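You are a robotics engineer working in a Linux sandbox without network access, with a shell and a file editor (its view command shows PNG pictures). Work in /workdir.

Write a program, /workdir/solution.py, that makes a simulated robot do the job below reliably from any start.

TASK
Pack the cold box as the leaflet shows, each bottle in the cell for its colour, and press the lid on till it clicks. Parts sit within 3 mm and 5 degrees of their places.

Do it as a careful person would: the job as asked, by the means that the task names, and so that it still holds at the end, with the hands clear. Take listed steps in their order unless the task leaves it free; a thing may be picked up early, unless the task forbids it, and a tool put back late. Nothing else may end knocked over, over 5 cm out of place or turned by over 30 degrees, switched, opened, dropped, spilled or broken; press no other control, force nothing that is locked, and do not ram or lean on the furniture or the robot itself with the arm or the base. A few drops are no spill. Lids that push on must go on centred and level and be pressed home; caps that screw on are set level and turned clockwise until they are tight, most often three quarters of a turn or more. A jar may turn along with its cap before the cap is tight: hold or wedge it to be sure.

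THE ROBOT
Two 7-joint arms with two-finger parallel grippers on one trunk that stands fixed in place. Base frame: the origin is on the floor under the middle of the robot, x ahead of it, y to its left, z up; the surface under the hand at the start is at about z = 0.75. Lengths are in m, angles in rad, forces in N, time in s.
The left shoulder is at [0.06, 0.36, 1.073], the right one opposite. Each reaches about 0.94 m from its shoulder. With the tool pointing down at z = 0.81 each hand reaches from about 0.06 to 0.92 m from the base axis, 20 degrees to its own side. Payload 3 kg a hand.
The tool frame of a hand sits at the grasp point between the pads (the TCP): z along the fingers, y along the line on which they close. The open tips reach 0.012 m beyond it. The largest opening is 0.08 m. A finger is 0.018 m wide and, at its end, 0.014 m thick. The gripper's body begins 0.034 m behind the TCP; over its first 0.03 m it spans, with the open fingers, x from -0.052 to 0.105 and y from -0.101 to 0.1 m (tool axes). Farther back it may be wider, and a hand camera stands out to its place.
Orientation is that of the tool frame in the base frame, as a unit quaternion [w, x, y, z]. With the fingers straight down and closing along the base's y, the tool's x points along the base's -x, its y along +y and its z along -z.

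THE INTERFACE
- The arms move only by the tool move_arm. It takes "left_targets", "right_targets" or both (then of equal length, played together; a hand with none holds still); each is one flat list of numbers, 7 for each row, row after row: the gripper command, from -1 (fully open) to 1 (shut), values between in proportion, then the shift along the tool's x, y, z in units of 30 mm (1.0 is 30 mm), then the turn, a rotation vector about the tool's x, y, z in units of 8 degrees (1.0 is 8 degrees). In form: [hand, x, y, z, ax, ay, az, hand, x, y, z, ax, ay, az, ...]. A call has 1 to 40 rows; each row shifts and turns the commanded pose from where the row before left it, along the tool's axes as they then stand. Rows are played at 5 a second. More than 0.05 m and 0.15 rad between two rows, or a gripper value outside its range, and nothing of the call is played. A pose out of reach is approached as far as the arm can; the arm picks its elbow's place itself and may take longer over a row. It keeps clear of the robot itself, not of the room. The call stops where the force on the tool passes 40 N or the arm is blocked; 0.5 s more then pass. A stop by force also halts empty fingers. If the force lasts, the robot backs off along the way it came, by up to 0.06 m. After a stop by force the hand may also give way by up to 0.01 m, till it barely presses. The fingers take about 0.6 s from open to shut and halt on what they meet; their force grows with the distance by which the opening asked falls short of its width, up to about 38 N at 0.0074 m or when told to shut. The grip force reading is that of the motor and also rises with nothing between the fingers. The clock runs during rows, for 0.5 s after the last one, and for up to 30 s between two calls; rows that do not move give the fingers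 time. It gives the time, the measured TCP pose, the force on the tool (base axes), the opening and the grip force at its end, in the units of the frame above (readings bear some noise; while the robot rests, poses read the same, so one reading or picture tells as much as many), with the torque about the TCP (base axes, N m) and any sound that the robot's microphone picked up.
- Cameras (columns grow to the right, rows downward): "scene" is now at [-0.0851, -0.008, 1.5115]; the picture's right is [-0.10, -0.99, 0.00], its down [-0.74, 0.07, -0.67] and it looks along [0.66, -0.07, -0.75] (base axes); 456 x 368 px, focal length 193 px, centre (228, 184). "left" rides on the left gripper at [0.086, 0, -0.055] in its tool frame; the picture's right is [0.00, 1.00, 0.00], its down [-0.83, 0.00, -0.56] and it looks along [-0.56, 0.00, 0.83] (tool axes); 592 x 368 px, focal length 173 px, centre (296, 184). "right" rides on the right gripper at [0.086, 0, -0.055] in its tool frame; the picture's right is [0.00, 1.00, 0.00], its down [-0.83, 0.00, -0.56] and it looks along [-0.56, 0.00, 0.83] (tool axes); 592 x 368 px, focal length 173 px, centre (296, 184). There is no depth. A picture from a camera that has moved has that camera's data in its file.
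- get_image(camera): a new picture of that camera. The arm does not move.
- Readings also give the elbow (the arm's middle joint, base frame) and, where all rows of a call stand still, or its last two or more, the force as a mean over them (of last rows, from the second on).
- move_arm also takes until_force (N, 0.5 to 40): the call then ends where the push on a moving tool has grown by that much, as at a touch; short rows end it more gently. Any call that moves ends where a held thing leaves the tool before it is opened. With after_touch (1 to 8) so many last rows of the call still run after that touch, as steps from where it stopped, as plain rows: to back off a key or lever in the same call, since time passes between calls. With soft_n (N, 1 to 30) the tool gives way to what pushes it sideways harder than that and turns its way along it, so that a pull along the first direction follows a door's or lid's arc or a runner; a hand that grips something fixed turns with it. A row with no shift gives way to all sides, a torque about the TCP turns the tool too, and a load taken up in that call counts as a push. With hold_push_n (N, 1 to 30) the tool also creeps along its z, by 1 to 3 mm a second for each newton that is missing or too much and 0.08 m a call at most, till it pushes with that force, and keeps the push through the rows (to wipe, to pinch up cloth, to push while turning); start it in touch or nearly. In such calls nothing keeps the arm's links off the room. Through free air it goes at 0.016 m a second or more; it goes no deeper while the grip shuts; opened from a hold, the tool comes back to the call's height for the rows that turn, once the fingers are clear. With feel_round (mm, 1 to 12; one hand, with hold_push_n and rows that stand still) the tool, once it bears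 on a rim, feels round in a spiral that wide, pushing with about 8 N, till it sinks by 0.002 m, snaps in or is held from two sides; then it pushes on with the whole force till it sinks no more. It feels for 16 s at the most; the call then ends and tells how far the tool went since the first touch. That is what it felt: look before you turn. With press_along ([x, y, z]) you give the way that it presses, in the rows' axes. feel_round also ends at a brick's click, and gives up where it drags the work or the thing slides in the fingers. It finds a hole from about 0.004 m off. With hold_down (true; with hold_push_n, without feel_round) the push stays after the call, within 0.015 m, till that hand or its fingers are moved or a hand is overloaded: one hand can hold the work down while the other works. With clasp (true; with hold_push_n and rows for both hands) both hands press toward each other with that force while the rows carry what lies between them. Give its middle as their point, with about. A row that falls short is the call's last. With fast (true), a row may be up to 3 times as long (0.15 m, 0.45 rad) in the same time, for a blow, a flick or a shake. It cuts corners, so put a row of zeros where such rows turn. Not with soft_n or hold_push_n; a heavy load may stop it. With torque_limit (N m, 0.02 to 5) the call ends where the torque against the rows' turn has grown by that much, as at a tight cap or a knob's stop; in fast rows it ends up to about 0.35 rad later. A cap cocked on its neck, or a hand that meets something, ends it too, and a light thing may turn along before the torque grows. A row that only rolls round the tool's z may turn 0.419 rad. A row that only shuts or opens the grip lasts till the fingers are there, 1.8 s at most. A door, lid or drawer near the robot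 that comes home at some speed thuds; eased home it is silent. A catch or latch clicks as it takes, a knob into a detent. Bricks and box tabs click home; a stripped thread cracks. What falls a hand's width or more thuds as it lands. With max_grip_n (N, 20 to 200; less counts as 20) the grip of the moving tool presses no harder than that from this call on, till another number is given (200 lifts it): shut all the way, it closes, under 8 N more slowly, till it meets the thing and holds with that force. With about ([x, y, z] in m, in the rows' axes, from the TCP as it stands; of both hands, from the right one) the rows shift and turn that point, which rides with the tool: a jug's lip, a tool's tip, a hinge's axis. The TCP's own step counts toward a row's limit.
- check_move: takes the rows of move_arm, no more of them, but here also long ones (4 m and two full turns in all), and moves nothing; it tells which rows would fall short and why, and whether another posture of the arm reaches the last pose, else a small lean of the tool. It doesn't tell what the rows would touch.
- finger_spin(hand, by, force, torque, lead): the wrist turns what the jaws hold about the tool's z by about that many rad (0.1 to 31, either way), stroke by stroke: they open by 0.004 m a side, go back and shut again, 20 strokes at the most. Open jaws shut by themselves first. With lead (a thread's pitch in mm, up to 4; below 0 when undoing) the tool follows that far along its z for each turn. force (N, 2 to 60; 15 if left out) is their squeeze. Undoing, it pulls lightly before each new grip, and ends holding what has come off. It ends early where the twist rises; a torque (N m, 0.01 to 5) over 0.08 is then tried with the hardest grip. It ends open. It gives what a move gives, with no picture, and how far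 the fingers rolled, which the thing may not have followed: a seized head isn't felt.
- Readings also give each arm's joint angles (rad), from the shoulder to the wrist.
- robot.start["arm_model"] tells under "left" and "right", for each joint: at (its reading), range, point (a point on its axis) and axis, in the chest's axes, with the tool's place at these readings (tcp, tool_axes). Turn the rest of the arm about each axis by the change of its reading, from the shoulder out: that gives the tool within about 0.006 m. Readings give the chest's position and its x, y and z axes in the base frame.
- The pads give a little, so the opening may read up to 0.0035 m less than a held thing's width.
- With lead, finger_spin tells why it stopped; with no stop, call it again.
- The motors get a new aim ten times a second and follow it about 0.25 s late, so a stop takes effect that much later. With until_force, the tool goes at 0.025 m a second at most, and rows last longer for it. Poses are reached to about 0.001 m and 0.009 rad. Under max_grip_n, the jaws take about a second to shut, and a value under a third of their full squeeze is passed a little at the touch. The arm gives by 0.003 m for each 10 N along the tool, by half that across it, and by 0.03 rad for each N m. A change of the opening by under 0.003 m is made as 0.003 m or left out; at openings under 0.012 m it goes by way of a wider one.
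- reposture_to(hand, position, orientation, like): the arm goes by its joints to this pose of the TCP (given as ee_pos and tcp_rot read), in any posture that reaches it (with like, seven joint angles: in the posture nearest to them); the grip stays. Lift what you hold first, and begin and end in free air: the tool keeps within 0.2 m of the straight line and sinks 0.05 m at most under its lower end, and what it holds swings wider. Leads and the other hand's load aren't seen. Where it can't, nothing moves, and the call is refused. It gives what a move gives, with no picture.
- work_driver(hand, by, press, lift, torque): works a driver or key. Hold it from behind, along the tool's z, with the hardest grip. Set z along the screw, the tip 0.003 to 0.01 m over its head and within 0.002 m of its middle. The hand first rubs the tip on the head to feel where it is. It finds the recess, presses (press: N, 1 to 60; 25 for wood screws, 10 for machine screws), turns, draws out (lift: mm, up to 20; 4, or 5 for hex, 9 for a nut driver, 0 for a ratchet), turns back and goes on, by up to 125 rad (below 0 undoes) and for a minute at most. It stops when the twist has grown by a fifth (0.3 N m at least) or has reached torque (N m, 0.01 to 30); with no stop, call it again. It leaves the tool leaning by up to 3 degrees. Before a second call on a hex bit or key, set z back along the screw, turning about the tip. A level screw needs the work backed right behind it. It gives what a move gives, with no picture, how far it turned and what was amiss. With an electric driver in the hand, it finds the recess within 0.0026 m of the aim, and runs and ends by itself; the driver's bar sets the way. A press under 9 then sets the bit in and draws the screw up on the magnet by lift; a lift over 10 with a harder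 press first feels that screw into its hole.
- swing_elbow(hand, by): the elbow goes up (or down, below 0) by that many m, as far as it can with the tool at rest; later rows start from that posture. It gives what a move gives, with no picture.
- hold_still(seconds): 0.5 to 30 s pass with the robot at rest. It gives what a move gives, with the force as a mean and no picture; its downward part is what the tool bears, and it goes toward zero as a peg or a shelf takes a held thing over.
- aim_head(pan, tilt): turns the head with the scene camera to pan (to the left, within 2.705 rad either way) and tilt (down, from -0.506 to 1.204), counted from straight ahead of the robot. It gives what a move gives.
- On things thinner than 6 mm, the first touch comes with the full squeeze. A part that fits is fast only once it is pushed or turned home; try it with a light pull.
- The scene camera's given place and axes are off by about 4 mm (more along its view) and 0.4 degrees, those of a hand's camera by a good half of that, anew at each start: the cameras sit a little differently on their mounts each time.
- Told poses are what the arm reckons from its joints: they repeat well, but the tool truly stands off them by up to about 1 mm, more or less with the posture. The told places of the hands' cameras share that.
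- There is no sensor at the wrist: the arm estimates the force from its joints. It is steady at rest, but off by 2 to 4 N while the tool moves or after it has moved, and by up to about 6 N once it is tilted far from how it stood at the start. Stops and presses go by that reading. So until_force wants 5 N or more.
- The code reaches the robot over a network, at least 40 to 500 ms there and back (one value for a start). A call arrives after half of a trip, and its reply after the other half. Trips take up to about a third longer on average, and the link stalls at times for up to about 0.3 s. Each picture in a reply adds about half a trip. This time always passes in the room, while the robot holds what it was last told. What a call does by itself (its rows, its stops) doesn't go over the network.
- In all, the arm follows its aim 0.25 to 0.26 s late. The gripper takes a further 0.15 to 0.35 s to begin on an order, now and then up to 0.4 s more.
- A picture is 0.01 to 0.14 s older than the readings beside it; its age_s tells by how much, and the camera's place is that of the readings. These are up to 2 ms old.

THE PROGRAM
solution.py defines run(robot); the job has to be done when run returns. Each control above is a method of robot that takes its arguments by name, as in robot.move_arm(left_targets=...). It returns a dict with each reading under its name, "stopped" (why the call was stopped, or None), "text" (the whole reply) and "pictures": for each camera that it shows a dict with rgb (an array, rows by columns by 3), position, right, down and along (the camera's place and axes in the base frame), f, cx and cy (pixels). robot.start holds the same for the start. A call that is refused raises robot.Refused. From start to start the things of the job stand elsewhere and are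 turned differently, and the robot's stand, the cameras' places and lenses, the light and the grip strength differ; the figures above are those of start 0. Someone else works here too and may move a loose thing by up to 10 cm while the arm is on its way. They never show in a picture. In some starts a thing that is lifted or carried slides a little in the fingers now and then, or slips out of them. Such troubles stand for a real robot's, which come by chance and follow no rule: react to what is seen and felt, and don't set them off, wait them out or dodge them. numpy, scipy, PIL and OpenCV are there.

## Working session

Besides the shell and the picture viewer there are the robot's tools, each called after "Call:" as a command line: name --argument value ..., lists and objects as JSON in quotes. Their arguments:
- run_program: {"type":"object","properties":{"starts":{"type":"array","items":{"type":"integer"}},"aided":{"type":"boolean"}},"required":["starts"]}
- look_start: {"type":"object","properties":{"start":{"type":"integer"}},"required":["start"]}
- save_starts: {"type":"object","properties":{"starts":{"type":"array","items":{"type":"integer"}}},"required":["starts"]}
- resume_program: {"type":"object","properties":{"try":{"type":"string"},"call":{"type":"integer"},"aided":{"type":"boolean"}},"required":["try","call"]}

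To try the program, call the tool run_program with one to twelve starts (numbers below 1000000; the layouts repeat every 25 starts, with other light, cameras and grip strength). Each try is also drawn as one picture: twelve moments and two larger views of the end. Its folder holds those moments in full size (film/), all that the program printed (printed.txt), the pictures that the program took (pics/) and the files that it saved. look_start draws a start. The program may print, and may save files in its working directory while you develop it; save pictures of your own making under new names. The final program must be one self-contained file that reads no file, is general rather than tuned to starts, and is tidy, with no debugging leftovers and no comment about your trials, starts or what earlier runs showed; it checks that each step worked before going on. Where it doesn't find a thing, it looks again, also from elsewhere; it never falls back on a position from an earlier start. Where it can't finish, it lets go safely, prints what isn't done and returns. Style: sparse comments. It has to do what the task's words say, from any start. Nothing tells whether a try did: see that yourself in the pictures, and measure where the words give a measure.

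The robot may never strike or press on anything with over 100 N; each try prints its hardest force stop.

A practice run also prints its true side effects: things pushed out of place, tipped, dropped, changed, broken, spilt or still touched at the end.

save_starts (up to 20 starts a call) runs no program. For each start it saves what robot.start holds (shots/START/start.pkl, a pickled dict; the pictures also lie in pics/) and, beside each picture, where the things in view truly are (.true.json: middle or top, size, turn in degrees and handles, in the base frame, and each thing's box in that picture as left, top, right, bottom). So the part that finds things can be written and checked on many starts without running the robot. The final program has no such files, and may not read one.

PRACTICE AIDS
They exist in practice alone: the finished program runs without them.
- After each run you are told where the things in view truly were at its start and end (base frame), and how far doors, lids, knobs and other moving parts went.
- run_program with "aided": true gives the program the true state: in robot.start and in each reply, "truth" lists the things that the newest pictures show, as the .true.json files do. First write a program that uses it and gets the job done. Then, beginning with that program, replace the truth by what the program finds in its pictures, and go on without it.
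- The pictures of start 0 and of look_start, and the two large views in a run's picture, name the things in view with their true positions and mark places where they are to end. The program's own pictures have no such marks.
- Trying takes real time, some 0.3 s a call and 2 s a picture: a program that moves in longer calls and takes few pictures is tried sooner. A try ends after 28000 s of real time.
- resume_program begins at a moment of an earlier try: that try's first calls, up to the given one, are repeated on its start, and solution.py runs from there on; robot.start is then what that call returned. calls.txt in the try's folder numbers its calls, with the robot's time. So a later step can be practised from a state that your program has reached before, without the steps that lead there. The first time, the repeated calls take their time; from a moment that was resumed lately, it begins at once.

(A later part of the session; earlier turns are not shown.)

```bash
cd /workdir/dev; cat p8_job.py; cat p6_bench.py
```

```text
# ---------------------------------------------------------------- the job

STEPS = ([('long divider', flat(0, 0, FLOOR))]
         + [('short divider', flat(side * SLOT_X, 0, FLOOR, np.pi / 2)) for side in (-1, 1)]
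         + [('ice pack', flat(side * POCKET_X, 0, FLOOR, np.pi / 2)) for side in (-1, 1)]
         + [('logger', flat(*HOLE, FLOOR))])
LAST_STEP = ('lid', flat(0, 0, SHOULDER))
TRIES = 10
PLAY = 0.0017  # between a middle bottle and the short dividers


class Packer(Handler):
    """Takes the leaflet's steps in turn, and tries again where one goes wrong."""

    def __init__(self, robot):
        super().__init__(robot)
        self.to_do = [*STEPS, ('bottles', None), LAST_STEP]
        self.filled = []
        self.jolted = False

    def easiest(self, things, targets, grips=None):
        plan = None
        for thing in things if targets else []:
            plan = plan_carry(thing, targets, self.arms, self.things, plan.cost if plan else np.inf, grips) or plan
        return plan

    def stopover(self, things, target, grips=None):
        """A plan that brings one of the things to a free place from which it can go on to the target."""
        plans = []
        for thing in things:
            stops, others = [], self.others(thing)
            for T in self.free_places(thing):
                crowded = any(np.linalg.norm(untwist(inv(S) @ T) * (1, 1, 1, 0, 0, 0.15)) < 0.07 for S, _ in stops)
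                if not crowded and len(stops) < (10 if thing.kind == 'bottle' else 40):
                    there = Thing(thing.kind, T)
                    onward = plan_carry(there, [(target, 0)], self.arms, others + [there])
                    detour = np.linalg.norm(T[:3, 3] - thing.at[:3, 3])
                    stops.append((T, onward.cost + 2 * detour if onward else np.inf))
            plans.append(self.easiest([thing], [stop for stop in stops if stop[1] < np.inf], grips))
        return min(filter(None, plans), key=lambda p: p.cost, default=None)

    def lay_aside(self, bottles):
        """A plan that lays one of the bottles down in the open, where the same arm can stand it up."""
        for bottle in bottles:
            stops, others = [], self.others(bottle)
            for T in self.free_places(bottle, LYING):
                there = Thing('bottle', T)
                x, y, _ = carry(inv(self.board.at), there.middle())
                crowded = any(np.linalg.norm(untwist(inv(S) @ T) * (1, 1, 1, 0.1, 0.1, 0.1)) < 0.07 for S, _ in stops)
                if abs(x) < 0.3 and -0.11 < y < 0.03 and not crowded and len(stops) < 16:
                    onward = plan_carry(there, [(self.place_of(x, y), 0)], self.arms, others + [there])
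                    stops.append((T, onward.cost if onward else np.inf))
            plan = self.easiest([bottle], [stop for stop in stops if stop[1] < np.inf], BY_THE_BODY)
            if plan:
                return plan
        return None

    def bring_within_reach(self, name, target):
        """Rearranges things until there is a good grip that takes such a part to the target; returns that plan."""
        for _ in range(6):
            things = self.loose(name)
            things = [t for t in things if support(self.board, t.middle()) == FLOOR] or things
            if not things:
                raise Trouble(f'the {name} is not in sight')
            plan = self.easiest(things, [(target, 0)])
            in_holder = plan and name in HOLDER_SIZE and tilt_of(plan.thing.at) < 0.2
            if plan and (plan.cost < 2.5 or plan.thing.restood or in_holder):
                break
            move = self.stopover([t for t in things if not t.restood or not plan], target)
            if plan and not (move and move.cost < plan.cost + 1.5):
                break
            if move is None and name == 'lid':
                self.draw_nearer(things[0])
                continue
            if move is None and name in SLABS:
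                scoops = (plan_scoop(part, self.free_places(part), self.arms, self.things) for part in things)
                move = next(filter(None, scoops), None)
            if move is None and 'bottle' in name:
                move = self.stopover(things, target, BY_THE_BODY)
            move = move or self.clear_neighbour(things)
            if move is None and 'bottle' in name:
                move = self.lay_aside(things)
            if move:
                self.restand(move)
            elif not ('bottle' in name and any(map(self.roll_up, things))):
                break
        if plan is None:
            raise Trouble(f'no grip on the {name}')
        return plan

    def restand(self, plan):
        if isinstance(plan, Scoop):
            dev_scoop(plan, self)  #DEV
            self.scoop(plan)
        else:
            dev_plan('STAGE', plan, self)  #DEV
            self.pick(plan)
        self.set_down(plan.arm, plan.target)
        plan.thing.restood = isinstance(plan, Scoop) or tilt_of(plan.target) < 0.2

    def clear_neighbour(self, things):
        """A plan that takes a bottle away from beside one of the things."""
        def distance(bottle):
            return min(np.linalg.norm(bottle.middle() - thing.middle()) for thing in things)

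        for bottle in sorted((b for b in self.loose('bottle') if b not in things and distance(b) < 0.13), key=distance):
            places = [T for T in self.free_places(bottle) if distance(Thing('bottle', T)) > 0.13]
            plan = self.easiest([bottle], [(T, 0) for T in places[:24:3]])
            if plan:
                return plan
        return None

    def touches(self, arm, spots, heading, leans, room):
        """The tool poses that set the edge of the shut fingertips on one of the spots, each with its cost."""
        poses = [pose(spot, tool_axes(heading, lean)) @ pose((-0.009, 0, -0.012)) for spot in spots for lean in leans]
        return [(cost, T) for T, cost in zip(poses, arm.solve(poses)[1])
                if cost < np.inf and clearance([raised(T, 0.008)], hand_points(0), self.things) > room
                and clearance([T], PALM, self.things) > 0.008]

    def roll_up(self, bottle):
        """Rolls a bottle that lies behind the board up onto it. Tells whether there was a way to try."""
        way = unit(np.cross(bottle.at[:3, 2], UP))
        way *= -np.sign(way @ self.board.at[:3, 1])
        behind = carry(inv(self.board.at), bottle.middle())[1] - BOARD_SPAN[3]
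        # The fingertip stays opposite the board's edge, about which the bottle turns.
        arc = np.array([0.0424 * (np.cos(max(a, 0)) * UP - np.sin(a) * way) for a in np.linspace(0.96, -0.6, 36)])

        def touches(arm):
            spot = carry(bottle.at, (0, 0, 0.038)) + arc[0] / 2
            return self.touches(arm, [spot], np.arctan2(-way[1], -way[0]), (0.1, 0.25, 0.4), 0.001)

        arm = min(self.arms, key=lambda arm: min((cost for cost, _ in touches(arm)), default=np.inf))
        if behind < 0 or abs(bottle.at[2, 2]) > 0.3 or not touches(arm):
            return False
        self.get_ready(arm)
        arm.width = 0
        self.travel(arm, raised(touches(arm)[0][1], HOVER))
        self.refit(bottle, [self.snap(arm)])
        dev('ROLL', arm.side, carry(inv(self.board.at), bottle.middle()) * 1e3, way @ self.board.at[:3, :3], len(touches(arm)))  #DEV
        for _, touch in touches(arm)[:1]:
            arm.move(raised(touch, 0.015))
            arm.feel(descent(arm.aim, 0.015, 0.003) + arm.between(touch, shifted(touch, behind * way), 0.002))
            dev('touch', (arm.at[:3, 3] - touch[:3, 3]) @ self.board.at[:3, :3] * 1e3, arm.force); self.snap(arm)  #DEV
            arm.press(unit(0.7 * way - UP), 7, arc - arc[0])
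            dev('drawn', (arm.at[:3, 3] - touch[:3, 3]) @ self.board.at[:3, :3] * 1e3, arm.force); self.snap(arm)  #DEV
            arm.move(raised(arm.aim, 0.05))
        self.look_again(bottle.name, bottle.middle())
        return True

    def draw_nearer(self, lid):
        """Slides a lid that lies out of reach toward the robot, with the fingertips on its top."""
        arm = min(self.arms, key=lambda a: np.linalg.norm(lid.middle() - a.shoulder))
        self.get_ready(arm)
        arm.width = 0
        self.refit(lid, self.side_view(arm, lid, 0.7))
        spots = carry(lid.at, np.insert(patch(-0.09, 0.09, -0.04, 0.04), 2, LID_BODY, axis=1))
        options = [(cost + 0.01 * awkward, T, slide)
                   for awkward, T in self.touches(arm, spots, arm.bearing(lid.middle()), (0.3, 0.45, 0.6), 0.007)
                   for cost, slide in self.slides(lid, arm, T[:3, 3])]
        if not options:
            raise Trouble('the lid is out of reach')
        _, touch, slide = min(options, key=lambda o: o[0])
        dev('DRAW', carry(inv(lid.at), touch[:3, 3]) * 1e3, np.degrees(np.arccos(-touch[2, 2])), slide @ self.board.at[:3, :3] * 1e3)  #DEV
        self.travel(arm, raised(touch, 0.025))
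        arm.play(descent(arm.aim, 0.032, 0.002), until_force=6)
        arm.press(-UP, 9, np.linspace((0, 0, 0), slide, 20))
        dev('drawn', (arm.at[:3, 3] - touch[:3, 3]) * 1e3, arm.force); self.snap(arm)  #DEV
        arm.move(raised(arm.aim, 0.05))
        self.seek_lid()

    def slides(self, lid, arm, spot):
        """The shifts that a finger at this spot can give the lid without tipping it, each with its cost."""
        around, lever = self.others(lid, self.board), spot - lid.at[:3, 3]
        rim = carry(lid.at, lid.shape.hull[lid.shape.hull[:, 2] == 0])
        for aside in np.radians(np.arange(-75, 76, 15)):
            way = turn([0, 0, arm.bearing(spot) + aside]) @ (-1, 0, 0)
            bearing = (spot + 0.04 * way) * (1, 1, 0) + (0, 0, lid.at[2, 3] + 0.01)
            for length in (0.02, 0.04, 0.06) if gap(bearing[None], [lid]) < 0 else ():
                slide = length * way
                leaves_board = support(self.board, np.array([bearing, lid.at[:3, 3] + 0.04 * way]) + slide).any()
                if leaves_board or gap(rim + slide, around) < 0.012:
                    break
                yield np.linalg.norm(lid.at[:3, 3] + slide - arm.shoulder) + 0.4 * abs(np.cross(lever, way)[2]), slide

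    def realign(self):
        """Nudges the short dividers straight with the middle bottles, and centres all bottles anew."""
        for bottle, cell in sorted(self.filled, key=lambda entry: abs(entry[1][0, 3])):
            plan = self.easiest([bottle], [(self.box.at @ cell, 0)], IN_THE_CELL)
            if plan:
                dev_plan('AGAIN', plan, self)  #DEV
                self.get_ready(plan.arm)
                plan.arm.width = plan.grips.width + 2 * LET_GO
                self.travel(plan.arm, raised(plan.target @ plan.style, HOVER))
                self.centre(plan, inv(self.box.at) @ plan.target, () if abs(cell[0, 3]) > SLOT_X else (PLAY, -PLAY))

    def pack(self, name, cell):
        if name == 'lid' and self.jolted:
            self.jolted = False
            self.realign()
        plan = self.bring_within_reach(name, self.box.at @ cell)
        cell = inv(self.box.at) @ plan.target
        dev_plan('PLAN', plan, self)  #DEV
        if name == 'lid':
            self.get_ready(plan.arm)
            self.refit_box(self.side_view(plan.arm, self.box, 0.7))
        self.pick(plan)
        self.insert(plan, cell)
        for force in (CLICK_FORCE if name == 'lid' else 8, None):
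            proud, seen_at = self.inspect(plan)
            if proud < (0.002 if 'divider' in name or name == 'lid' else 0.006):
                if 'bottle' in name:
                    self.centre(plan, cell)
                    self.filled.append((plan.thing, cell))
                plan.thing.packed = True
                return
            if not force or proud > 0.02:
                break
            self.push_down(plan, force)
        plan.thing.at = seen_at
        raise Trouble(f'the {name} stands {1000 * proud:.0f} mm too high')

    def recover(self, name):
        """Frees the hands after a mishap, and looks where things are by now."""
        spot = min(self.arms, key=lambda arm: arm.parked).at[:3, 3]
        self.jolted |= name != 'lid' and (np.abs(carry(inv(self.box.at), spot)[:2]) < (0.16, 0.09)).all()
        for arm in self.arms:
            if arm.load:
                self.free_hand(arm)
        self.look_again(name, spot)

    def look_again(self, name, spot):
        """Looks anew for a part that was last near the spot, and for what it may have knocked."""
        names = [step for step, _ in self.to_do]
        if name in TINTS or 'bottle' in name:
            x, y = np.clip(carry(inv(self.board.at), spot)[:2], (-0.2, -0.15), (0.45, 0.1))
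            views = self.look_round([(x, y, 0.28, heading, 0.45) for heading in (0.7, 1.57, 2.5)] + BOTTLE_SIGHTS)
            for kind in TINTS:
                self.seek_fallen(kind, names.count(kind), views)
            self.seek_bottles([step.split()[0] for step in names if 'bottle' in step], views)
        elif name == 'lid' and not any(lid.at[2, 3] > TABLE + RIB for lid in self.loose('lid')):
            self.seek_lid()

    def work(self):
        cells = self.survey()
        bottles = [(f'{colour} bottle', flat(column * CELL_X, row * CELL_Y, FLOOR)) for column, row, colour in cells]
        self.to_do = [*STEPS, *bottles, LAST_STEP]
        failures = 0
        while self.to_do:
            name, cell = self.to_do[0]
            try:
                if failures:
                    self.recover(name)
                self.pack(name, cell)
                self.to_do, failures = self.to_do[1:], 0
            except Trouble as trouble:
                dev('TROUBLE', trouble)  #DEV
                failures += 1
                if failures == TRIES:
                    raise
                print(f'Trying again: {trouble}.')

    def withdraw(self, arm):
        """Leaves the hand empty and clear of everything."""
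        try:
            if arm.load:
                self.free_hand(arm)
            if not arm.parked:
                self.park(arm)
        except (Trouble, self.robot.Refused):
            if arm.load and arm.feel(descent(arm.aim, 0.3, 0.005)):
                self.let_go(arm, arm.at @ arm.hold)
            arm.move(raised(arm.aim, 0.05), until_force=10)


def run(robot):
    packer = Packer(robot)
    robot.bench = packer  #DEV
    try:
        packer.work()
        print('The box is packed and shut.')
        dev('DONE')  #DEV
    except (Trouble, robot.Refused) as trouble:
        print(f'Stopped: {trouble}. Not done: {", ".join(name for name, _ in packer.to_do)}.')
        dev('FAILED', trouble)  #DEV
    for arm in sorted(packer.arms, key=lambda arm: arm.load is None):
        packer.withdraw(arm)
# ---------------------------------------------------------------- the workplace

# Ways to look at the box: the angle to the side, distance and slant.
BOX_SIGHTS = [[(-0.8, 0.24, 0.5), (0, 0.34, 0.5), (0.8, 0.24, 0.5)], [(0.4, 0.3, 0.3), (-0.4, 0.3, 0.7)]]
# Places on the board to look at: x, y, distance, heading and slant.
BOTTLE_SIGHTS = [(0.2, -0.06, 0.3, 1.1, 0.3), (0.3, 0, 0.38, 1.57, 0.6), (0.42, -0.05, 0.3, 2.4, 0.35),
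                 (0.3, 0.07, 0.28, 1.57, 0.1)]
FURTHER_SIGHTS = [[(0.5, 0, 0.3, 1.57, 0.2), (0.35, -0.15, 0.28, 2.6, 0.1), (0.1, -0.1, 0.3, 2.6, 0.3)],
                  [(-0.1, -0.1, 0.32, 1.57, 0.3), (-0.3, -0.05, 0.32, 2.6, 0.4), (-0.25, 0, 0.35, 1.57, 0.6)]]
LID_SIGHTS = [[(-0.31, -0.06, 0.3, 1.7, 0.45), (-0.31, -0.06, 0.28, 2.8, 0.45)],
              [(-0.25, -0.06, 0.4, 2.2, 0.7), (-0.25, -0.06, 0.4, 1.4, 0.4)],
              [(0.3, -0.05, 0.4, 1.57, 0.4), (0.2, -0.05, 0.4, 2.4, 0.4)]]


class Bench:
    """What the robot knows of the things in front of it, and how it moves and looks among them."""

    def __init__(self, robot):
        self.robot = robot
        self.arms = [Arm(robot, side) for side in ('left', 'right')]
        self.head = Camera('scene')
        self.things = []
        self.box = self.board = self.backdrop = self.leaflet = None

    def others(self, *left_out):
        return [t for t in self.things if t not in left_out]

    def place_of(self, x, y, z=0.0, yaw=0.0):
        return self.board.at @ flat(x, y, z, yaw)

    def nearest_arm(self, point):
        return min(self.arms, key=lambda arm: abs(np.linalg.norm((point - arm.shoulder)[:2]) - 0.5))

    def route(self, arm, goal):
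        points = hand_points(arm.width)
        if arm.load:
            points = np.vstack([points, carry(arm.hold, arm.load.shape.hull)])
        return find_route(arm, arm.aim, goal, points, self.others(arm.load))

    def follow(self, arm, stops, again=True):
        """Travels along a route, with the other arm out of the way. If the joints stray, it starts afresh."""
        for other in self.arms:
            if other is not arm and not other.parked:
                self.park(other)
        arm.parked, goal = False, stops[-1]
        stopped = arm.move(*stops)
        if not stopped and arm.short_of(goal, 0.004):
            stopped = arm.move(goal)
        dev_joints(arm)  #DEV
        if not stopped and (arm.short_of(goal) or arm.is_flipped()):
            stopped = OUT_OF_REACH
        if stopped == OUT_OF_REACH:
            if arm.is_contorted():
                self.park(arm)
                if again:
                    return self.travel(arm, goal, again=False)
            arm.shunned.append(goal)
        if stopped:
            raise Trouble(f'the {arm.side} hand did not get through ({stopped})')

    def travel(self, arm, goal, again=True):
        stops = self.route(arm, goal)
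        if stops is None:
            arm.shunned.append(goal)
            raise Trouble(f'no free way for the {arm.side} hand')
        self.follow(arm, stops, again)

    def park(self, arm):
        for way, out in ((PARKED, 0.38), (PARKED + 0.15, 0.42), (PARKED, 0.44), (PARKED, 0.38)):
            home = arm.home(way, out)
            stops = None if arm.is_flipped() else self.route(arm, home)
            arm.parked = bool(stops) and not arm.move(*stops)
            if arm.is_contorted():
                arm.parked = arm.straighten()
            if arm.parked:
                return
            arm.move(shifted(arm.aim, 0.03 * unit(home[:3, 3] - arm.aim[:3, 3]) + 0.02 * UP), until_force=10)
        raise Trouble(f'the {arm.side} hand does not get out of the way')

    def snap(self, arm):
        return View(self.robot.get_image(camera=arm.side)['pictures'][arm.side], arm.camera, arm.opening)

    def look(self, arm, point, distance, heading, slant):
        """A list with a view of the point, or an empty one where the arm has no way to look there."""
        if arm.is_contorted():
            self.park(arm)
        points, tried = hand_points(arm.width), 0
        for T in viewpoints(arm, point, distance, heading, slant):
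            if clearance([T], points, self.things) > 0.035 and arm_clearance(arm, [T], self.things) > 0.035:
                stops, tried = self.route(arm, T), tried + 1
                if stops:
                    self.follow(arm, stops)
                    return [self.snap(arm)]
                if tried > 6:
                    break
        return []

    def look_round(self, sights, arm=None):
        """Views of places on the board, each given as x, y, distance, heading and slant."""
        views = []
        for x, y, distance, heading, slant in sights:
            point = self.place_of(x, y, 0.04)[:3, 3]
            arm = arm or self.nearest_arm(point)
            self.get_ready(arm)
            views += self.look(arm, point, distance, yaw_of(self.board.at) + heading, slant)
        return views

    def start_views(self):
        pictures = self.robot.start['pictures']
        return [View(pictures['scene'], self.head)] + [View(pictures[a.side], a.camera, a.opening) for a in self.arms]

    def locate_board(self):
        views = self.start_views()
        for pan in (0.0, 0.5, -0.5, 1.0, None):
            (score, guess), *_ = find_board(views, TABLE)
            fit = Fit(SHAPES['box'], guess, (0.012, 0.012, 0.001, 0, 0, 0.025), views)
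            dev('board', score, fit.match)  #DEV
            if score > 1.2:
                self.box, self.board, self.backdrop = (Thing(k, fit.at) for k in ('box', 'board', 'backdrop'))
                self.things = [self.box, self.board, self.backdrop]
                return
            if pan is not None:
                for arm in self.arms:
                    if not arm.parked:
                        self.park(arm)
                self.robot.aim_head(pan=pan, tilt=0.75)
                views.append(View(self.robot.get_image(camera='scene')['pictures']['scene'], self.head))
        raise Trouble('the box is not in sight')

    def get_ready(self, arm):
        """Calibrates the arm's camera on the box, unless that is done. Returns the views that it took."""
        views = []
        middle = self.box.middle()
        for sights, least_match in zip(BOX_SIGHTS, (0.78, 0.6)):
            if arm.camera.known:
                break
            for aside, distance, slant in sights:
                views += self.look(arm, middle, distance, arm.bearing(middle) + aside, slant)
            if len(views) > 1:
                fit = calibrate(self.box, views, self.others(self.box))
                arm.camera.known = fit.match > least_match
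                if arm.camera.known:
                    self.box.at = fit.at
        if not arm.camera.known:
            raise Trouble(f'the {arm.side} camera does not make out the box')
        return views

    def survey(self):
        """Finds everything, and returns the leaflet's cells for the bottles."""
        self.locate_board()
        unseen = Thing('leaflet', self.place_of(0.35, 0.18))
        self.things.append(unseen)
        arm = self.nearest_arm(self.place_of(0.3, 0)[:3, 3])
        views = self.get_ready(arm)
        self.board.at = self.backdrop.at = self.box.at
        self.things += [Thing(kind, self.place_of(x, y, 0, yaw)) for kind, x, y, yaw in HOLDERS]
        views += self.look_round(BOTTLE_SIGHTS, arm)
        self.things.remove(unseen)
        cells = self.study_leaflet(arm, views)
        self.seek_bottles([colour for *_, colour in cells], views)
        self.seek_lid()
        return cells

    def study_leaflet(self, arm, views):
        for distance, aside in ((0.2, 0), (0.17, 0.3), (0.25, -0.3)):
            fit = find_leaflet(self.board, views, self.others(self.leaflet))
            self.leaflet = self.leaflet or Thing('leaflet', fit.at)
            self.leaflet.at, self.things = fit.at, self.others(self.leaflet) + [self.leaflet]
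            steps = carry(fit.at @ SLANT, (0, -0.02, 0))
            for view in self.look(arm, steps, distance, yaw_of(fit.at) + np.pi / 2 + aside, 0.85):
                views.append(view)
                self.leaflet.at = Fit(self.leaflet.shape, fit.at, (0.004, 0.004, 0.003, 0.02, 0.003, 0.02), views[-4:],
                                      self.others(self.leaflet)).at
                cells = read_leaflet(self.leaflet, view)
                if cells:
                    return cells
        raise Trouble('the leaflet cannot be read')

    def loose(self, name):
        return [t for t in self.things if name in (t.name, t.kind) and not t.packed]

    def seek_bottles(self, wanted, views):
        """Finds the loose bottles, looking from more places while one of the wanted colours is missing."""
        views = list(views)
        for sights in ([], *FURTHER_SIGHTS):
            views += self.look_round(sights)
            self.things = self.others(*self.loose('bottle'))
            self.things += find_bottles(self.board, views, self.things, wanted)
            missing = list(wanted)
            for bottle in self.loose('bottle'):
                missing.remove(bottle.colour)
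            if all([self.pick_out(Thing('bottle', None, colour), views) for colour in missing]):
                return

    def pick_out(self, thing, views):
        """Adds a missing thing to those that are known, if the views show it."""
        fit = find_fallen(thing, self.board, views, self.things)
        if fit: dev('fallen', thing.name, fit.match, fit.count, carry(inv(self.board.at) @ fit.at, thing.shape.middle) * 1e3, (inv(self.board.at) @ fit.at)[:3, 2]); dev_pack(self, thing.kind.split()[-1])  #DEV
        if fit is None or fit.match < 0.7 or fit.count < 60:
            return False
        thing.at = fit.at
        self.things.append(thing)
        return True

    def seek_fallen(self, kind, count, views):
        """Finds the loose parts of a kind that comes in holders, looking from more places while one is missing."""
        views = list(views)
        for sights in ([], BOTTLE_SIGHTS, *FURTHER_SIGHTS):
            views += self.look_round(sights)
            for part in self.loose(kind):
                fit = Fit(part.shape, part.at, (0.002, 0.002, 0.001, 0.02, 0.02, 0.02), views, self.others(part))
                dev('still', kind, fit.match, fit.count)  #DEV
                if fit.count > 40 and fit.match < 0.7:
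                    self.things.remove(part)
            if all([self.pick_out(Thing(kind, None), views) for _ in range(count - len(self.loose(kind)))]):
                return

    def seek_lid(self):
        for sights in LID_SIGHTS:
            views = self.look_round(sights)
            self.things = self.others(*self.loose('lid'))
            fit = find_lid(self.board, views, self.things)
            if fit and fit.match > 0.6:
                dev('lid', fit.match, carry(inv(self.board.at), fit.at[:3, 3]) * 1e3, np.degrees(yaw_of(inv(self.board.at) @ fit.at)))  #DEV
                self.things.append(Thing('lid', fit.at))
                return
```

```bash
cd /workdir/dev; cat p7_hand.py
```

```text
# ---------------------------------------------------------------- handling

class Fitting:
    """How a part goes in: the heights over its place where it gets tight, how far to sway it there
    (along, across and round), the height under which it can't fall over any more, and its angle at the rim."""

    def __init__(self, spots, sway, guided, askew=0):
        self.spots, self.sway, self.guided, self.askew = spots, np.array(sway), guided, askew


FITTINGS = {'long divider': Fitting((0.044, 0.0385), (0.0013, 0.0012, 0.02), 0.037),
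            'short divider': Fitting((0.068, 0.055, 0.028), (0.0013, 0.0007, 0), 0.023, askew=0.36),
            'ice pack': Fitting((0.067, 0.043), (0.0012, 0.0012, 0), 0.02),
            'logger': Fitting((0.044,), (0.0012, 0.0012, 0), 0.02),
            'bottle': Fitting((0.066,), (0.0012, 0.0012, 0), 0.015),
            'lid': Fitting((0.018, 0.010), (0.002, 0.002, 0), 0.0065)}
CLICK_FORCE = 35
CENTRED = (0.0017, 0.0017, 0.002, 0.0022, 0.0025)  # how far off its place a bottle may be left, try by try
OVER_CAPS = 0.058  # the height over its seat at which the lid clears the packed bottles


def descent(T, depth, step):
    return [raised(T, -d) for d in np.linspace(0, depth, int(np.ceil(depth / step)) + 1)[1:]]


def threading(start, end, spots, sway, gently=0.008):
    """Legs of offsets (x, y, z, yaw) that lead a part down to its place, swaying it at the tight spots."""
    def straight(high, low, step):
        return [(0, 0, h, 0) for h in np.linspace(high, low, int(np.ceil(max(0, high - low) / step)) + 1)[1:]]

    legs = []
    for spot in (s for s in spots if start > s > end):
        depths = np.linspace(-0.0008, 0.005, 31)
        sizes = np.interp(depths, (0, 0.0012, 0.004, 0.005), (0, 1, 1, 0))[:, None]
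        waves = sizes * sway * np.sin(2 * np.pi * np.arange(len(depths))[:, None] / (13, 7.5, 10))
        legs += [straight(start, spot + 0.001, 0.003), list(np.insert(waves, 2, spot - depths, axis=1))]
        start = spot - depths[-1]
    slow = min(start, end + gently)
    return legs + [straight(start, slow, 0.004) + straight(slow, end, 0.0016)]


def tight_spots(stuck, known):
    """Where to sway a part that has stuck at some height."""
    return (stuck + 0.001, *(spot for spot in known if spot < stuck - 0.005))


def slewing(start, rim, angle):
    """Offsets that lead a card past the rim at an angle, where it has room to spare, and straighten it inside."""
    heights = np.interp(range(1, 21), (3, 8, 20), (start, rim - 0.004, rim - 0.0085))
    yaws = np.interp(range(1, 21), (0, 3, 8, 20), (0, angle, angle, 0))
    return [(0, 0, height, yaw) for height, yaw in zip(heights, yaws)]


def clearly_better(fit, than):
    return fit.merit > than.merit + 0.08 * than.count + 3


def is_squashed(arm):
    """The foam lid gives in the fingers, and can't be measured till it has its shape again."""
    return arm.load.kind == 'lid' and arm.opening < arm.grips.width - 0.002


class Handler(Bench):
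    """Picks things up, carries them and puts them down."""

    def side_view(self, arm, thing, slant):
        headings = yaw_of(thing.at) + np.array([0.5, -0.5]) * np.pi
        heading = headings[np.cos(headings - arm.bearing(thing.middle())).argmax()]
        return self.look(arm, thing.middle(), 0.17 if 'divider' in thing.kind else 0.22, heading, slant)

    def refit(self, thing, views):
        """Measures a resting thing anew; it has to be about where it was thought to be."""
        others = self.others(thing)
        if thing.kind == 'bottle':
            fit, far = (fit_bottle(thing.at, self.board, views, others, spread) for spread in (0.002, 0.008))
        else:
            spread = ((0.003, 0.003, 0.001, 0.01, 0.01, 0.02) if thing.kind == 'lid'
                      else (0.002, 0.0015, 0.0007, 0.02, 0.01, 0.012))
            fit, far = (Fit(thing.shape, thing.at, k * np.array(spread), views, others) for k in (1, 4))
        dev('refit', thing.name, np.array(fit.matches) * 100, fit.count, fit.moved * 1e3, fit.merit, far.merit, shows_colour(views[-1], thing, fit.at, others))  #DEV
        fit = far if clearly_better(far, fit) else fit
        if fit.matches[-1] < 0.55 or shows_colour(views[-1], thing, fit.at, others) < 0.4:
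            raise Trouble(f'the {thing.name} is not where it was')
        thing.at = fit.at

    def reach_down(self, arm, grasp):
        """Lowers the open hand to the grasp, or backs off if something is in the way. Tells whether it got there."""
        arm.move(raised(grasp, HOVER - 0.008))
        arm.feel(descent(arm.aim, HOVER - 0.008, 0.005), 2)
        if arm.reply['stopped'] or arm.short_of(grasp, 0.002): dev('DESC', untwist(inv(grasp) @ arm.at) * 1e3, arm.force, arm.reply['stopped']); self.snap(arm)  #DEV
        if arm.short_of(grasp, 0.005):
            arm.move(raised(arm.at, HOVER))
            return False
        return True

    def take_hold(self, plan):
        arm, thing = plan.arm, plan.thing
        arm.jaws(0)
        local = inv(thing.at) @ arm.at
        pitch = np.arctan2(local[0, 2], -local[2, 2])
        arm.hold = arm.first_hold = inv(pose(local[:3, 3] * (1, 0, 1), tool_axes(0, pitch)))
        dev('shut', arm.opening * 1e3, arm.reply[arm.side + '_finger_force'], local[:3, 3] * 1e3)  #DEV
        arm.load, arm.grips, arm.origin = thing, plan.grips, thing.at

    def pick(self, plan):
        arm, thing, grips = plan.arm, plan.thing, plan.grips
        self.get_ready(arm)
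        if arm.is_contorted():
            self.park(arm)
        arm.width = grips.width + 2 * grips.gape
        loaded = np.vstack([hand_points(grips.width), carry(inv(plan.style), thing.shape.hull)])
        take, put = plan.grasp(), plan.target @ plan.style
        if not find_route(arm, raised(take, 0.05), raised(put, 0.085), loaded, self.others(thing)):
            arm.shunned += [take, put]
            raise Trouble(f'no free way for the {thing.name}')
        views = [] if isinstance(thing.shape, Round) else self.side_view(arm, thing, 0.7)
        for _ in range(2):
            before = plan.grasp()
            self.travel(arm, raised(before, HOVER))
            self.refit(thing, views + [self.snap(arm)])
            plan.face(before)
            grasp = plan.grasp()
            if np.linalg.norm(grasp[:3, 3] - before[:3, 3]) < 0.01:
                break
        grasp = roomiest(grasp, hand_points(arm.width), self.things)
        if clearance([grasp], hand_points(arm.width), self.things) < -0.001:
            arm.shunned.append(grasp)
            raise Trouble(f'no room for the fingers at the {thing.name}')
        if not self.reach_down(arm, grasp):
            arm.shunned.append(grasp)
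            raise Trouble(f'the fingers did not get down to the {thing.name}')
        thing.at = thing.at @ plan.spin
        self.take_hold(plan)
        if not grips.holds(arm.opening):
            raise Trouble(f'the fingers missed the {thing.name}')
        stopped = arm.play([raised(arm.aim, h) for h in (0.005, 0.015, 0.03, 0.05)])
        if stopped or not grips.holds(arm.opening):
            raise Trouble(f'the {thing.name} did not come up')

    def scoop(self, plan):
        """Takes up a fallen flat part."""
        arm, part = plan.arm, plan.thing
        self.get_ready(arm)
        arm.width = plan.width
        views = self.side_view(arm, part, 0.7)
        self.travel(arm, plan.approach()[0])
        self.refit(part, views + [self.snap(arm)])
        way = plan.approach()
        arm.move(way[0])
        arm.feel(way, 2)
        dev('under', untwist(inv(way[-1]) @ arm.at) * 1e3, arm.force); self.snap(arm); dev_pack(self, plan.thing.kind)  #DEV
        if arm.short_of(way[-1], 0.004):
            arm.shunned.append(way[-1])
            arm.move(way[0])
            raise Trouble(f'the fingers did not get round the edge of the {part.name}')
        arm.jaws(0)
        dev('shut', arm.opening * 1e3, arm.force); self.snap(arm); dev_pack(self, plan.thing.kind)  #DEV
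        arm.load, arm.grips, arm.origin = part, plan.grips, plan.target
        arm.hold = arm.first_hold = inv(plan.style)
        stopped = arm.move(raised(arm.aim, 0.03 + 0.06 * plan.attack), step=0.004)
        dev('up', arm.opening * 1e3, arm.force); self.snap(arm); dev_pack(self, plan.thing.kind)  #DEV
        if stopped or not plan.grips.holds(arm.opening):
            raise Trouble(f'the {part.name} did not come up')

    def gauge(self, arm):
        """Measures how the load sits in the fingers. Returns the view."""
        thing, grips = arm.load, arm.grips
        if not grips.holds(arm.opening):
            raise Trouble(f'the {thing.name} has left the fingers')
        view = self.snap(arm)
        if is_squashed(arm):
            return view
        fit, far = (Fit(thing.shape, view.tool @ arm.first_hold, (shift, 0.0007, shift, 0.005, pitch, 0.005),
                        [view], self.others(thing), jitter=0, pivot=inv(arm.first_hold)[:3, 3])
                    for shift, pitch in (grips.settling, (0.004, 0.08) if any(grips.settling) else (0, 0)))
        dev('gauge', fit.match, fit.count, fit.moved * 1e3, fit.merit, 'far', far.merit, far.moved * 1e3, arm.opening * 1e3)  #DEV
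        if clearly_better(far, fit) and far.match > 0.5:
            fit, arm.first_hold = far, inv(view.tool) @ far.at
        arm.hold = inv(view.tool) @ fit.at if fit.match > 0.5 else arm.first_hold
        thing.at = view.tool @ arm.hold
        return view

    def refit_box(self, views):
        """Measures the box as this posture of the arm sees it."""
        spread = (0.0015, 0.0015, 0.001, 0.003, 0.003, 0.005)
        fit = Fit(self.box.shape, self.board.at, spread, views, self.others(self.box), jitter=0)
        if fit.match > 0.5 and fit.count > 80:
            self.box.at = fit.at

    def let_go(self, arm, at, room=LET_GO):
        thing = arm.load
        arm.jaws(max(0.012, arm.grips.width + 2 * room))
        arm.load, thing.at = None, at
        arm.play([raised(arm.aim, h) for h in (0.006, 0.015, 0.03, HOVER)])

    def free_places(self, thing, stances=None):
        """Places on the board where the thing may be put, the near and roomy ones first."""
        stances = stances or STANDING[:1 if thing.kind == 'bottle' else None]
        around = self.others(thing, self.board)
        if thing.kind in HOLDER_SIZE:
            holders = [self.place_of(x, y, 0, yaw) for kind, x, y, yaw in HOLDERS if kind == thing.kind]
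            return [T for T in holders if gap(carry(T, thing.shape.hull), around) > 0.002]
        places, corners = [], thing.shape.hull.max(0) * [(1, 1, 0), (1, -1, 0), (-1, 1, 0), (-1, -1, 0)]
        for (x, y), stance in itertools.product(patch(-0.35, 0.35, -0.16, 0.05, 0.035), stances):
            T = self.place_of(x, y) @ stance
            points = carry(T, thing.shape.hull)
            foot = points[points[:, 2] < T[2, 3] + 0.001]
            room = min(gap(points, around), 4 * gap(foot + 0.012 * UP, [self.board]) - 0.005)
            if room > 0.012 and np.sum(support(self.board, carry(T, corners)) == 0) > 1:
                places.append((np.linalg.norm(T[:3, 3] - thing.at[:3, 3]) - 20 * min(room, 0.035), T))
        return [T for _, T in sorted(places, key=lambda p: p[0])]

    def resting_place(self, arm):
        """Where the load can be put by: a bottle on a free place, anything else where it came from."""
        if arm.load.kind == 'bottle':
            others, points = self.others(arm.load), hand_points(WIDE)
            for spot in self.free_places(arm.load)[:20]:
                places = spot @ np.array(arm.grips.spins)
                costs = arm.effort(places @ inv(arm.hold))
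                for k in np.argsort(costs)[:np.isfinite(costs).sum()]:
                    tool = places[k] @ inv(arm.hold)
                    if clearance([tool], points, others) > 0.004 and self.route(arm, raised(tool, 0.04)):
                        return places[k]
        return arm.origin

    def set_down(self, arm, place):
        """Lowers the load onto a place or into a holder till it touches, and lets go."""
        kind, top = arm.load.kind, 0.03
        spots = rims = HOLDER_SIZE[kind][2:] if kind in HOLDER_SIZE else ()
        self.travel(arm, raised(place, 0.04) @ inv(arm.hold))
        for attempt, sway in enumerate((0.0012, -0.0024, 0.004) if rims else (0, 0)):
            self.gauge(arm)
            tool = place @ inv(arm.hold)
            arm.move(raised(tool, top))
            for leg in threading(top, -0.008, spots, np.array([sway, sway, 0]), gently=0.016):
                if arm.feel([shifted(tool, step[:3]) for step in leg], (5 if 'divider' in kind else 2) * attempt):
                    break
            height = arm.at[2, 3] - tool[2, 3]
            dev('set', height * 1e3, arm.force)  #DEV
            if height < (0.02 if kind == 'lid' else 0.009):
                return self.let_go(arm, place, 0.006)
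            top, spots = max(top, height + 0.01), rims and tight_spots(height, rims)
            arm.move(raised(tool, top))
        raise Trouble(f'something is in the way of the {arm.load.name}')

    def free_hand(self, arm):
        """After a mishap: puts the load back where it came from, or opens the empty fingers."""
        arm.rest()
        if arm.grips.holds(arm.opening):
            self.snap(arm); dev_tru(self, arm.load, inv(self.box.at) @ arm.at @ arm.hold)  #DEV
            self.set_down(arm, self.resting_place(arm))
        else:
            arm.move(raised(arm.aim, 0.02), until_force=10)
            self.let_go(arm, arm.origin, arm.grips.gape)

    def insert(self, plan, cell):
        """Puts the load into its cell, given in the box frame."""
        arm, thing, fitting = plan.arm, plan.thing, FITTINGS[plan.thing.kind]
        is_lid, aside = thing.kind == 'lid', 0.0
        if 'divider' in thing.kind:  # one that had hung by an end is aimed away from that end
            aside = np.clip(0.01 * (inv(self.box.at @ cell) @ arm.origin)[0, 2], -0.001, 0.001)

        def tool(x, y, height, yaw=0.0):
            return self.box.at @ cell @ flat(x + aside, y, height, yaw) @ inv(arm.hold)

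        def measure():
            view = self.gauge(arm)
            if not is_lid:
                self.refit_box([view])

        def offset():
            return inv(self.box.at @ cell) @ arm.at @ arm.hold

        top, end = fitting.spots[0] + 0.006, plan.drop or -0.002
        spots = () if thing.kind == 'bottle' else fitting.spots
        self.travel(arm, tool(0, 0, OVER_CAPS if is_lid else top + 0.008))
        for height in np.arange(OVER_CAPS, top, -0.004)[1:]:
            if is_squashed(arm):
                arm.move(tool(0, 0, height))
        measure()
        for attempt, wider in enumerate((1, -1.3, 1.8, -2.4, 3, -1)):
            arm.move(tool(0, 0, top))
            measure()
            dev_tru(self, thing, cell)  #DEV
            arm.move(tool(0, 0, top))
            sway = (np.sign(wider) if is_lid else wider) * fitting.sway
            legs = threading(top, end, spots, sway)
            if fitting.askew and top > fitting.spots[0]:
                angle = min((fitting.askew, -fitting.askew), key=lambda yaw: arm.solve([tool(0, 0, top, yaw)])[1][0])
                entry = slewing(top, fitting.spots[0], angle)
                legs = [entry, *threading(entry[-1][2], end, spots, sway)]
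            for leg in legs:
                if arm.feel([tool(*step) for step in leg], attempt // 2):
                    break
            if not plan.grips.holds(arm.opening):
                break
            height = offset()[2, 3]
            dev('down', offset()[:3, 3] * 1e3, arm.force, arm.reply['stopped'] is not None)  #DEV
            if is_lid:
                self.gauge(arm)
                slope = offset()[2, 0]
                dev('slope', slope * 1e3, offset()[:3, 3] * 1e3); dev_tru(self, thing, cell)  #DEV
                if height < fitting.guided and abs(slope) < 0.012 and self.press_home(arm):
                    break
                aside += 0.002 * np.clip(slope / 0.012, -1, 1)
            elif height < (fitting.guided if attempt > 1 or 'divider' in thing.kind else plan.drop + 0.004):
                break
            else:
                self.snap(arm); dev_tru(self, thing, cell)  #DEV
                top, spots = height + 0.006, tight_spots(height, fitting.spots)
        else:
            arm.move(tool(0, 0, OVER_CAPS if is_lid else fitting.spots[0] + 0.02))
            raise Trouble(f'the {thing.name} does not go in')
        self.let_go(arm, self.box.at @ cell)

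    def press_home(self, arm):
        """Presses down firmly, and tells whether it clicked."""
        arm.heard = ''
        arm.play(descent(arm.aim, 0.03, 0.001), until_force=CLICK_FORCE)
        dev('press', arm.force, arm.heard)  #DEV
        return 'snap' in arm.heard or 'click' in arm.heard

    def inspect(self, plan):
        """How far the highest end of a part that was put in stands over its place."""
        arm, thing = plan.arm, plan.thing
        views = [self.snap(arm)]
        if 'divider' in thing.kind or thing.kind == 'lid':
            views += self.side_view(arm, thing, 0.5 if 'divider' in thing.kind else 1.0)
        fit = Fit(thing.shape, thing.at, (0.001, 0.001, 0.008, 0.02, 0.04, 0.01), views, self.others(thing))
        if 'divider' in thing.kind and fit.match < 0.8:
            hung = [thing.at @ pose((0, 0, 0.022), turn([0, slope, 0])) for slope in (0, 0.28, -0.28)]
            other = best_fit(thing.shape, hung, (0.003, 0.002, 0.004, 0.04, 0.03, 0.015), views, self.others(thing))
            dev('hung', other.match, other.merit, fit.merit)  #DEV
            fit = other if clearly_better(other, fit) and other.match > fit.match else fit
        dev('check', thing.name, fit.match, fit.count, fit.moved * 1e3, fit.doubt * 1e3, shows_colour(views[0], thing, fit.at, self.others(thing))); dev_tru(self, thing, inv(self.box.at) @ thing.at)  #DEV
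        if fit.match < 0.4:
            raise Trouble(f'the {thing.name} is not seen in its place')
        ends = np.array([(s * thing.shape.hull[:, 0].max(), 0, 0) for s in (1, -1)])
        doubt = np.hypot(fit.doubt[2], ends[0, 0] * fit.doubt[4])
        return carry(inv(thing.at) @ fit.at, ends)[:, 2].max() - 2 * doubt, fit.at

    def centre(self, plan, cell, nudges=()):
        """Takes a bottle that was put in by its cap again and shifts it, while it stands off its place.

        The nudges are places along the box, counted from that of the bottle, by way of which it goes.
        """
        arm, bottle = plan.arm, plan.thing
        for slack in CENTRED:
            view = self.snap(arm)
            self.refit_box([view])
            place = self.box.at @ cell
            fit = Fit(bottle.shape, place, (0.003, 0.003, 0.0003, 0.002, 0.002, 0), [view], self.others(bottle), 0)
            x, y, _ = carry(inv(place) @ fit.at, bottle.shape.middle)
            dev('centre', fit.match, np.array([x, y]) * 1e3); dev_tru(self, bottle, cell)  #DEV
            bottle.at = place @ flat(x, y)
            if np.hypot(x, y) < slack and not nudges:
                return
            grasp = raised(bottle.at, plan.drop) @ plan.style
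            if not self.reach_down(arm, roomiest(grasp, hand_points(arm.width), self.things)):
                break
            self.take_hold(plan)
            tool = raised(place @ inv(arm.hold), 0.004)
            detour, nudges = [shifted(tool, nudge * self.box.at[:3, 0]) for nudge in np.repeat(nudges, 4)], ()
            arm.feel([raised(arm.aim, 0.003), *detour, *descent(tool, 0.005, 0.001)])
            dev('shifted', (inv(place) @ arm.at @ arm.hold)[:3, 3] * 1e3, arm.force, arm.reply['stopped'] is not None)  #DEV
            self.let_go(arm, place)
        print(f'The {bottle.name} may stand off the middle of its cell.')

    def push_down(self, plan, force):
        """Presses on a part in its place with shut fingertips."""
        arm, thing = plan.arm, plan.thing
        tips = pose((plan.style[0, 3], 0.006, thing.shape.height + 0.012), plan.style[:3, :3])
        arm.width = 0
        self.travel(arm, raised(thing.at @ tips, 0.04))
        arm.play(descent(arm.aim, 0.044 + 0.0004 * force, 0.0015), until_force=force)
        arm.move(raised(arm.at, 0.04))
```

```bash
cd /workdir/dev; cat t80.py; cat lab.py; ls /workdir/runs/072_start152 | head -50; grep -n "fallen\|still\|TROUBLE" /workdir/runs/072_start152/log.txt | head -30
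```

```text
from lab import *
import lab,re
lab.VERB=False
ims=[];out={}
for d in sorted(glob.glob('/workdir/runs/071_*')):
    run=d.split('/')[-1]; known=[]
    for l in open(d+'/log.txt'):
        m=re.search(r'DROPPED (.*) views (\d+) (\d+)',l)
        if not m: continue
        V=load_run(run,range(int(m[2]),int(m[3])),True); things=V[-1].things+known
        board=[t for t in things if t.kind=='board'][0]; th=Thing(m[1],None); t0=time.time()
        fit=find_fallen(th,board,V,things)
        if fit is None: print(run,m[2],'none'); continue
        th.at=fit.at; c=[x['centre'] for v in V for x in v.truth if x['name']==m[1]]
        e=min(np.linalg.norm(np.array(c)-th.middle(),axis=1))*1e3
        L=inv(board.at)@fit.at
        print(run[-3:],m[2],m[1],'err %.1f match %.2f n %d'%(e,fit.match,fit.count),(carry(L,th.shape.middle)*1e3).round(),'z',L[:3,2].round(2),'tilt %.0f'%np.degrees(tilt_of(L)),'%.1fs'%(time.time()-t0),flush=True)
        out[run,int(m[3])-1]=(m[1],fit.at,[(t.kind,t.at) for t in known]); known.append(th)
        im=overlay(V[1],[th],things,s=4); s=min(250/im.shape[1],180/im.shape[0]); im=cv2.resize(im,None,fx=s,fy=s,interpolation=cv2.INTER_AREA)
        P=np.zeros((181,251,3),np.uint8); P[:im.shape[0],:im.shape[1]]=im; cv2.putText(P,run[-3:]+' '+m[2],(2,12),0,.45,(255,255,255),1); ims.append(P)
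while len(ims)%7: ims.append(ims[0]*0)
cv2.imwrite('/workdir/v/a.png',np.vstack([np.hstack(ims[i:i+7]) for i in range(0,len(ims),7)]))
pickle.dump(out,open('/workdir/v/cards.pkl','wb'))
"""dev: load the parts into one namespace"""
import glob,pickle,json,sys,time
for f in sorted(glob.glob('/workdir/dev/p[0-9]_*.py')): exec(compile(open(f).read(),f,'exec'))
from meas import tile
def truth(i):
    t={}
    for c in ['scene','right','left']:
        for x in json.load(open(f'/workdir/shots/{i%25}/pics/000_{c}.true.json'))['things']: t[(x['name'],tuple(x['centre']))]=x
    return list(t.values())
def true_box(i):
    T=truth(i); b=[x for x in T if x['name']=='cold box']
    if b: return flat(*b[0]['centre'][:2],.759,np.radians(b[0]['yaw']))
    b=[x for x in T if x['name']=='long divider'][0]; return flat(*b['centre'][:2],.759,np.radians(b['yaw']))@pose((.03,.124,0))
def overlay(view,things,others=(),s=3,crop=True):
    im=cv2.resize(np.clip(view.rgb[...,::-1],0,255).astype(np.uint8),None,fx=s,fy=s,interpolation=cv2.INTER_CUBIC); allp=[]
    for t in things:
        _,px,_=visible_edges(view,view.eye,t.shape,t.at,[o for o in others if o is not t and o.kind!='backdrop']); allp.append(px)
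        for a in px: cv2.circle(im,(int(a[0]*s),int(a[1]*s)),1,(0,0,255) if t.colour not in('pink','orange') else (255,255,0),-1)
    allp=np.vstack(allp) if allp else []
    if crop and len(allp):
        lo=np.maximum((allp.min(0)-12)*s,0).astype(int); hi=((allp.max(0)+12)*s).astype(int); im=im[lo[1]:hi[1],lo[0]:hi[0]]
    return im[::-1,::-1] if view.opening is not None else im

class FakeRobot:
    def __init__(s,i): s.start=pickle.load(open(f'/workdir/shots/{i}/start.pkl','rb'))
def true_things(i,T=None,B=None):
    B=true_box(i) if B is None else B; out=[Thing('box',B),Thing('board',B),Thing('backdrop',B)]
    for x in (T or truth(i)):
        n=x['name']; c=np.array(x['centre']); y=np.radians(x.get('yaw',0)); t=np.radians(x.get('tilt',0))
        if 'bottle' in n:
            R=np.eye(3)
            if t>.1:
                d=yaw_of(B)+np.pi/2
                R=turn([0,0,d])@turn([0,t,0])
            out.append(Thing('bottle',pose(c-R[:,2]*.046,R),n.split()[0]))
        elif 'lid' in n: out.append(Thing('lid',flat(c[0],c[1],c[2]-.036,y)))
        elif 'leaflet' in n: out.append(Thing('leaflet',flat(c[0],c[1],.75,yaw_of(B))))
    for n,x,y,yaw in HOLDERS: out.append(Thing(n,B@flat(x,y,0,yaw)))
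    return out

np.set_printoptions(suppress=True,linewidth=200)
def dev(*a):
    if VERB: print('   ',*[('%.3g'%v if isinstance(v,(float,np.floating)) else v.round(1) if isinstance(v,np.ndarray) else v) for v in a])
VERB=True
def load_run(run,ks=None,calibrated=False):
    d=glob.glob('/workdir/runs/'+run)[0]; cams={n:Camera(n) for n in('left','right','scene')}; V=[]
    for f in ([d+'/v%03d.pkl'%k for k in ks] if ks is not None else sorted(glob.glob(d+'/v*.pkl'))):
        p=pickle.load(open(f,'rb')); v=View(p['picture'],cams[p['name']],p['opening']); v.truth=p['truth']; V.append(v)
        v.things=[]
        for k,at,c,pk in p['things']: t=Thing(k,at,c); t.packed=pk; v.things.append(t)
        if calibrated: v.camera.mount=p['mount']; v.camera.gains=p['gains']; v.camera.known=True
    return V
def bench(run,k,cls=None):
    v=load_run(run,[k],True)[0]; b=(cls or Packer)(FakeRobot(int(run.split('start')[1])%25)); b.things=v.things
    for t in b.things:
        if t.kind in('box','board','backdrop','leaflet'): setattr(b,t.kind,t)
    a=[a for a in b.arms if a.side==v.camera.name][0]; a.aim=a.at=v.tool; a.width=v.opening
    return b,a,v
def dev_plan(tag,p,b):
    print(tag,p.thing.name,p.arm.side,(p.style[:3,3]*1e3).round(),'lean %.0f cost %.1f'%(np.degrees(np.arctan2(p.style[0,2],-p.style[2,2])),p.cost),(carry(inv(b.board.at),p.target[:3,3])*1e3).round())
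calls.txt
film
film.png
joints.txt
log.txt
off.txt
pics
printed.txt
solution.py
v000.pkl
v001.pkl
v002.pkl
v003.pkl
v004.pkl
v005.pkl
v006.pkl
v007.pkl
v008.pkl
v009.pkl
v010.pkl
v011.pkl
v012.pkl
v013.pkl
v014.pkl
v015.pkl
v016.pkl
v017.pkl
v018.pkl
v019.pkl
v020.pkl
v021.pkl
v022.pkl
v023.pkl
v024.pkl
v025.pkl
v026.pkl
v027.pkl
v028.pkl
v029.pkl
v030.pkl
v031.pkl
v032.pkl
v033.pkl
v034.pkl
v035.pkl
v036.pkl
v037.pkl
v038.pkl
v039.pkl
v040.pkl
22: 75.7 #38 v14 TROUBLE the left hand did not get through (made-up: the held thing left the tool)
23:102.0 #56 v21 still long divider 0.508 470
24:102.0 #56 v21 fallen long divider 0 0 [101.0 35.0 -31.3] [-0.1 0.4 -0.9]
28:122.4 #65 v25 fallen long divider 0.552 66 [134.1 -8.3 -2.6] [-0.0 -0.8 0.6]
32:134.9 #71 v28 fallen long divider 0.629 199 [128.5 -3.1 -18.3] [0.1 -0.6 0.8]
36:154.1 #78 v31 fallen long divider 0.521 125 [130.6 -27.9 -32.3] [-0.0 0.8 -0.6]
40:154.1 #78 v31 still short divider 0.82 131
41:154.1 #78 v31 still short divider 0.788 238
42:154.1 #78 v31 still ice pack 0.937 342
43:154.1 #78 v31 still ice pack 0.947 319
44:154.1 #78 v31 still logger 0.944 157
51:154.1 #78 v31 TROUBLE the long divider is not in sight
52:180.8 #92 v38 fallen long divider 0.4 5 [135.2 2.3 -11.9] [-0.1 -0.4 0.9]
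56:199.3 #101 v42 fallen long divider 0.549 176 [129.8 -11.3 -8.9] [-0.1 0.5 -0.9]
60:210.5 #107 v45 fallen long divider 0.529 213 [127.2 -7.9 -10.3] [0.2 -0.6 0.8]
69:234.1 #118 v48 fallen long divider 0.479 77 [127.0 -30.1 -28.8] [-0.1 0.5 -0.9]
73:234.1 #118 v48 still short divider 0.829 290
74:234.1 #118 v48 still short divider 0.783 243
75:234.1 #118 v48 still ice pack 0.935 334
76:234.1 #118 v48 still ice pack 0.966 299
77:234.1 #118 v48 still logger 0.913 133
84:234.1 #118 v48 TROUBLE the long divider is not in sight
85:260.3 #132 v55 fallen long divider 0.0131 5 [132.3 1.3 -7.1] [-0.1 -0.4 0.9]
94:284.2 #145 v59 fallen long divider 0.672 128 [132.1 -7.3 -13.5] [-0.1 0.5 -0.9]
98:297.0 #151 v62 fallen long divider 0.667 159 [131.8 -6.7 -14.3] [-0.1 0.5 -0.9]
102:314.0 #158 v65 fallen long divider 0.446 188 [132.8 -8.4 -4.5] [0.1 -0.8 0.6]
106:314.0 #158 v65 still short divider 0.836 292
107:314.0 #158 v65 still short divider 0.775 245
108:314.0 #158 v65 still ice pack 0.939 335
109:314.0 #158 v65 still ice pack 0.95 299
```

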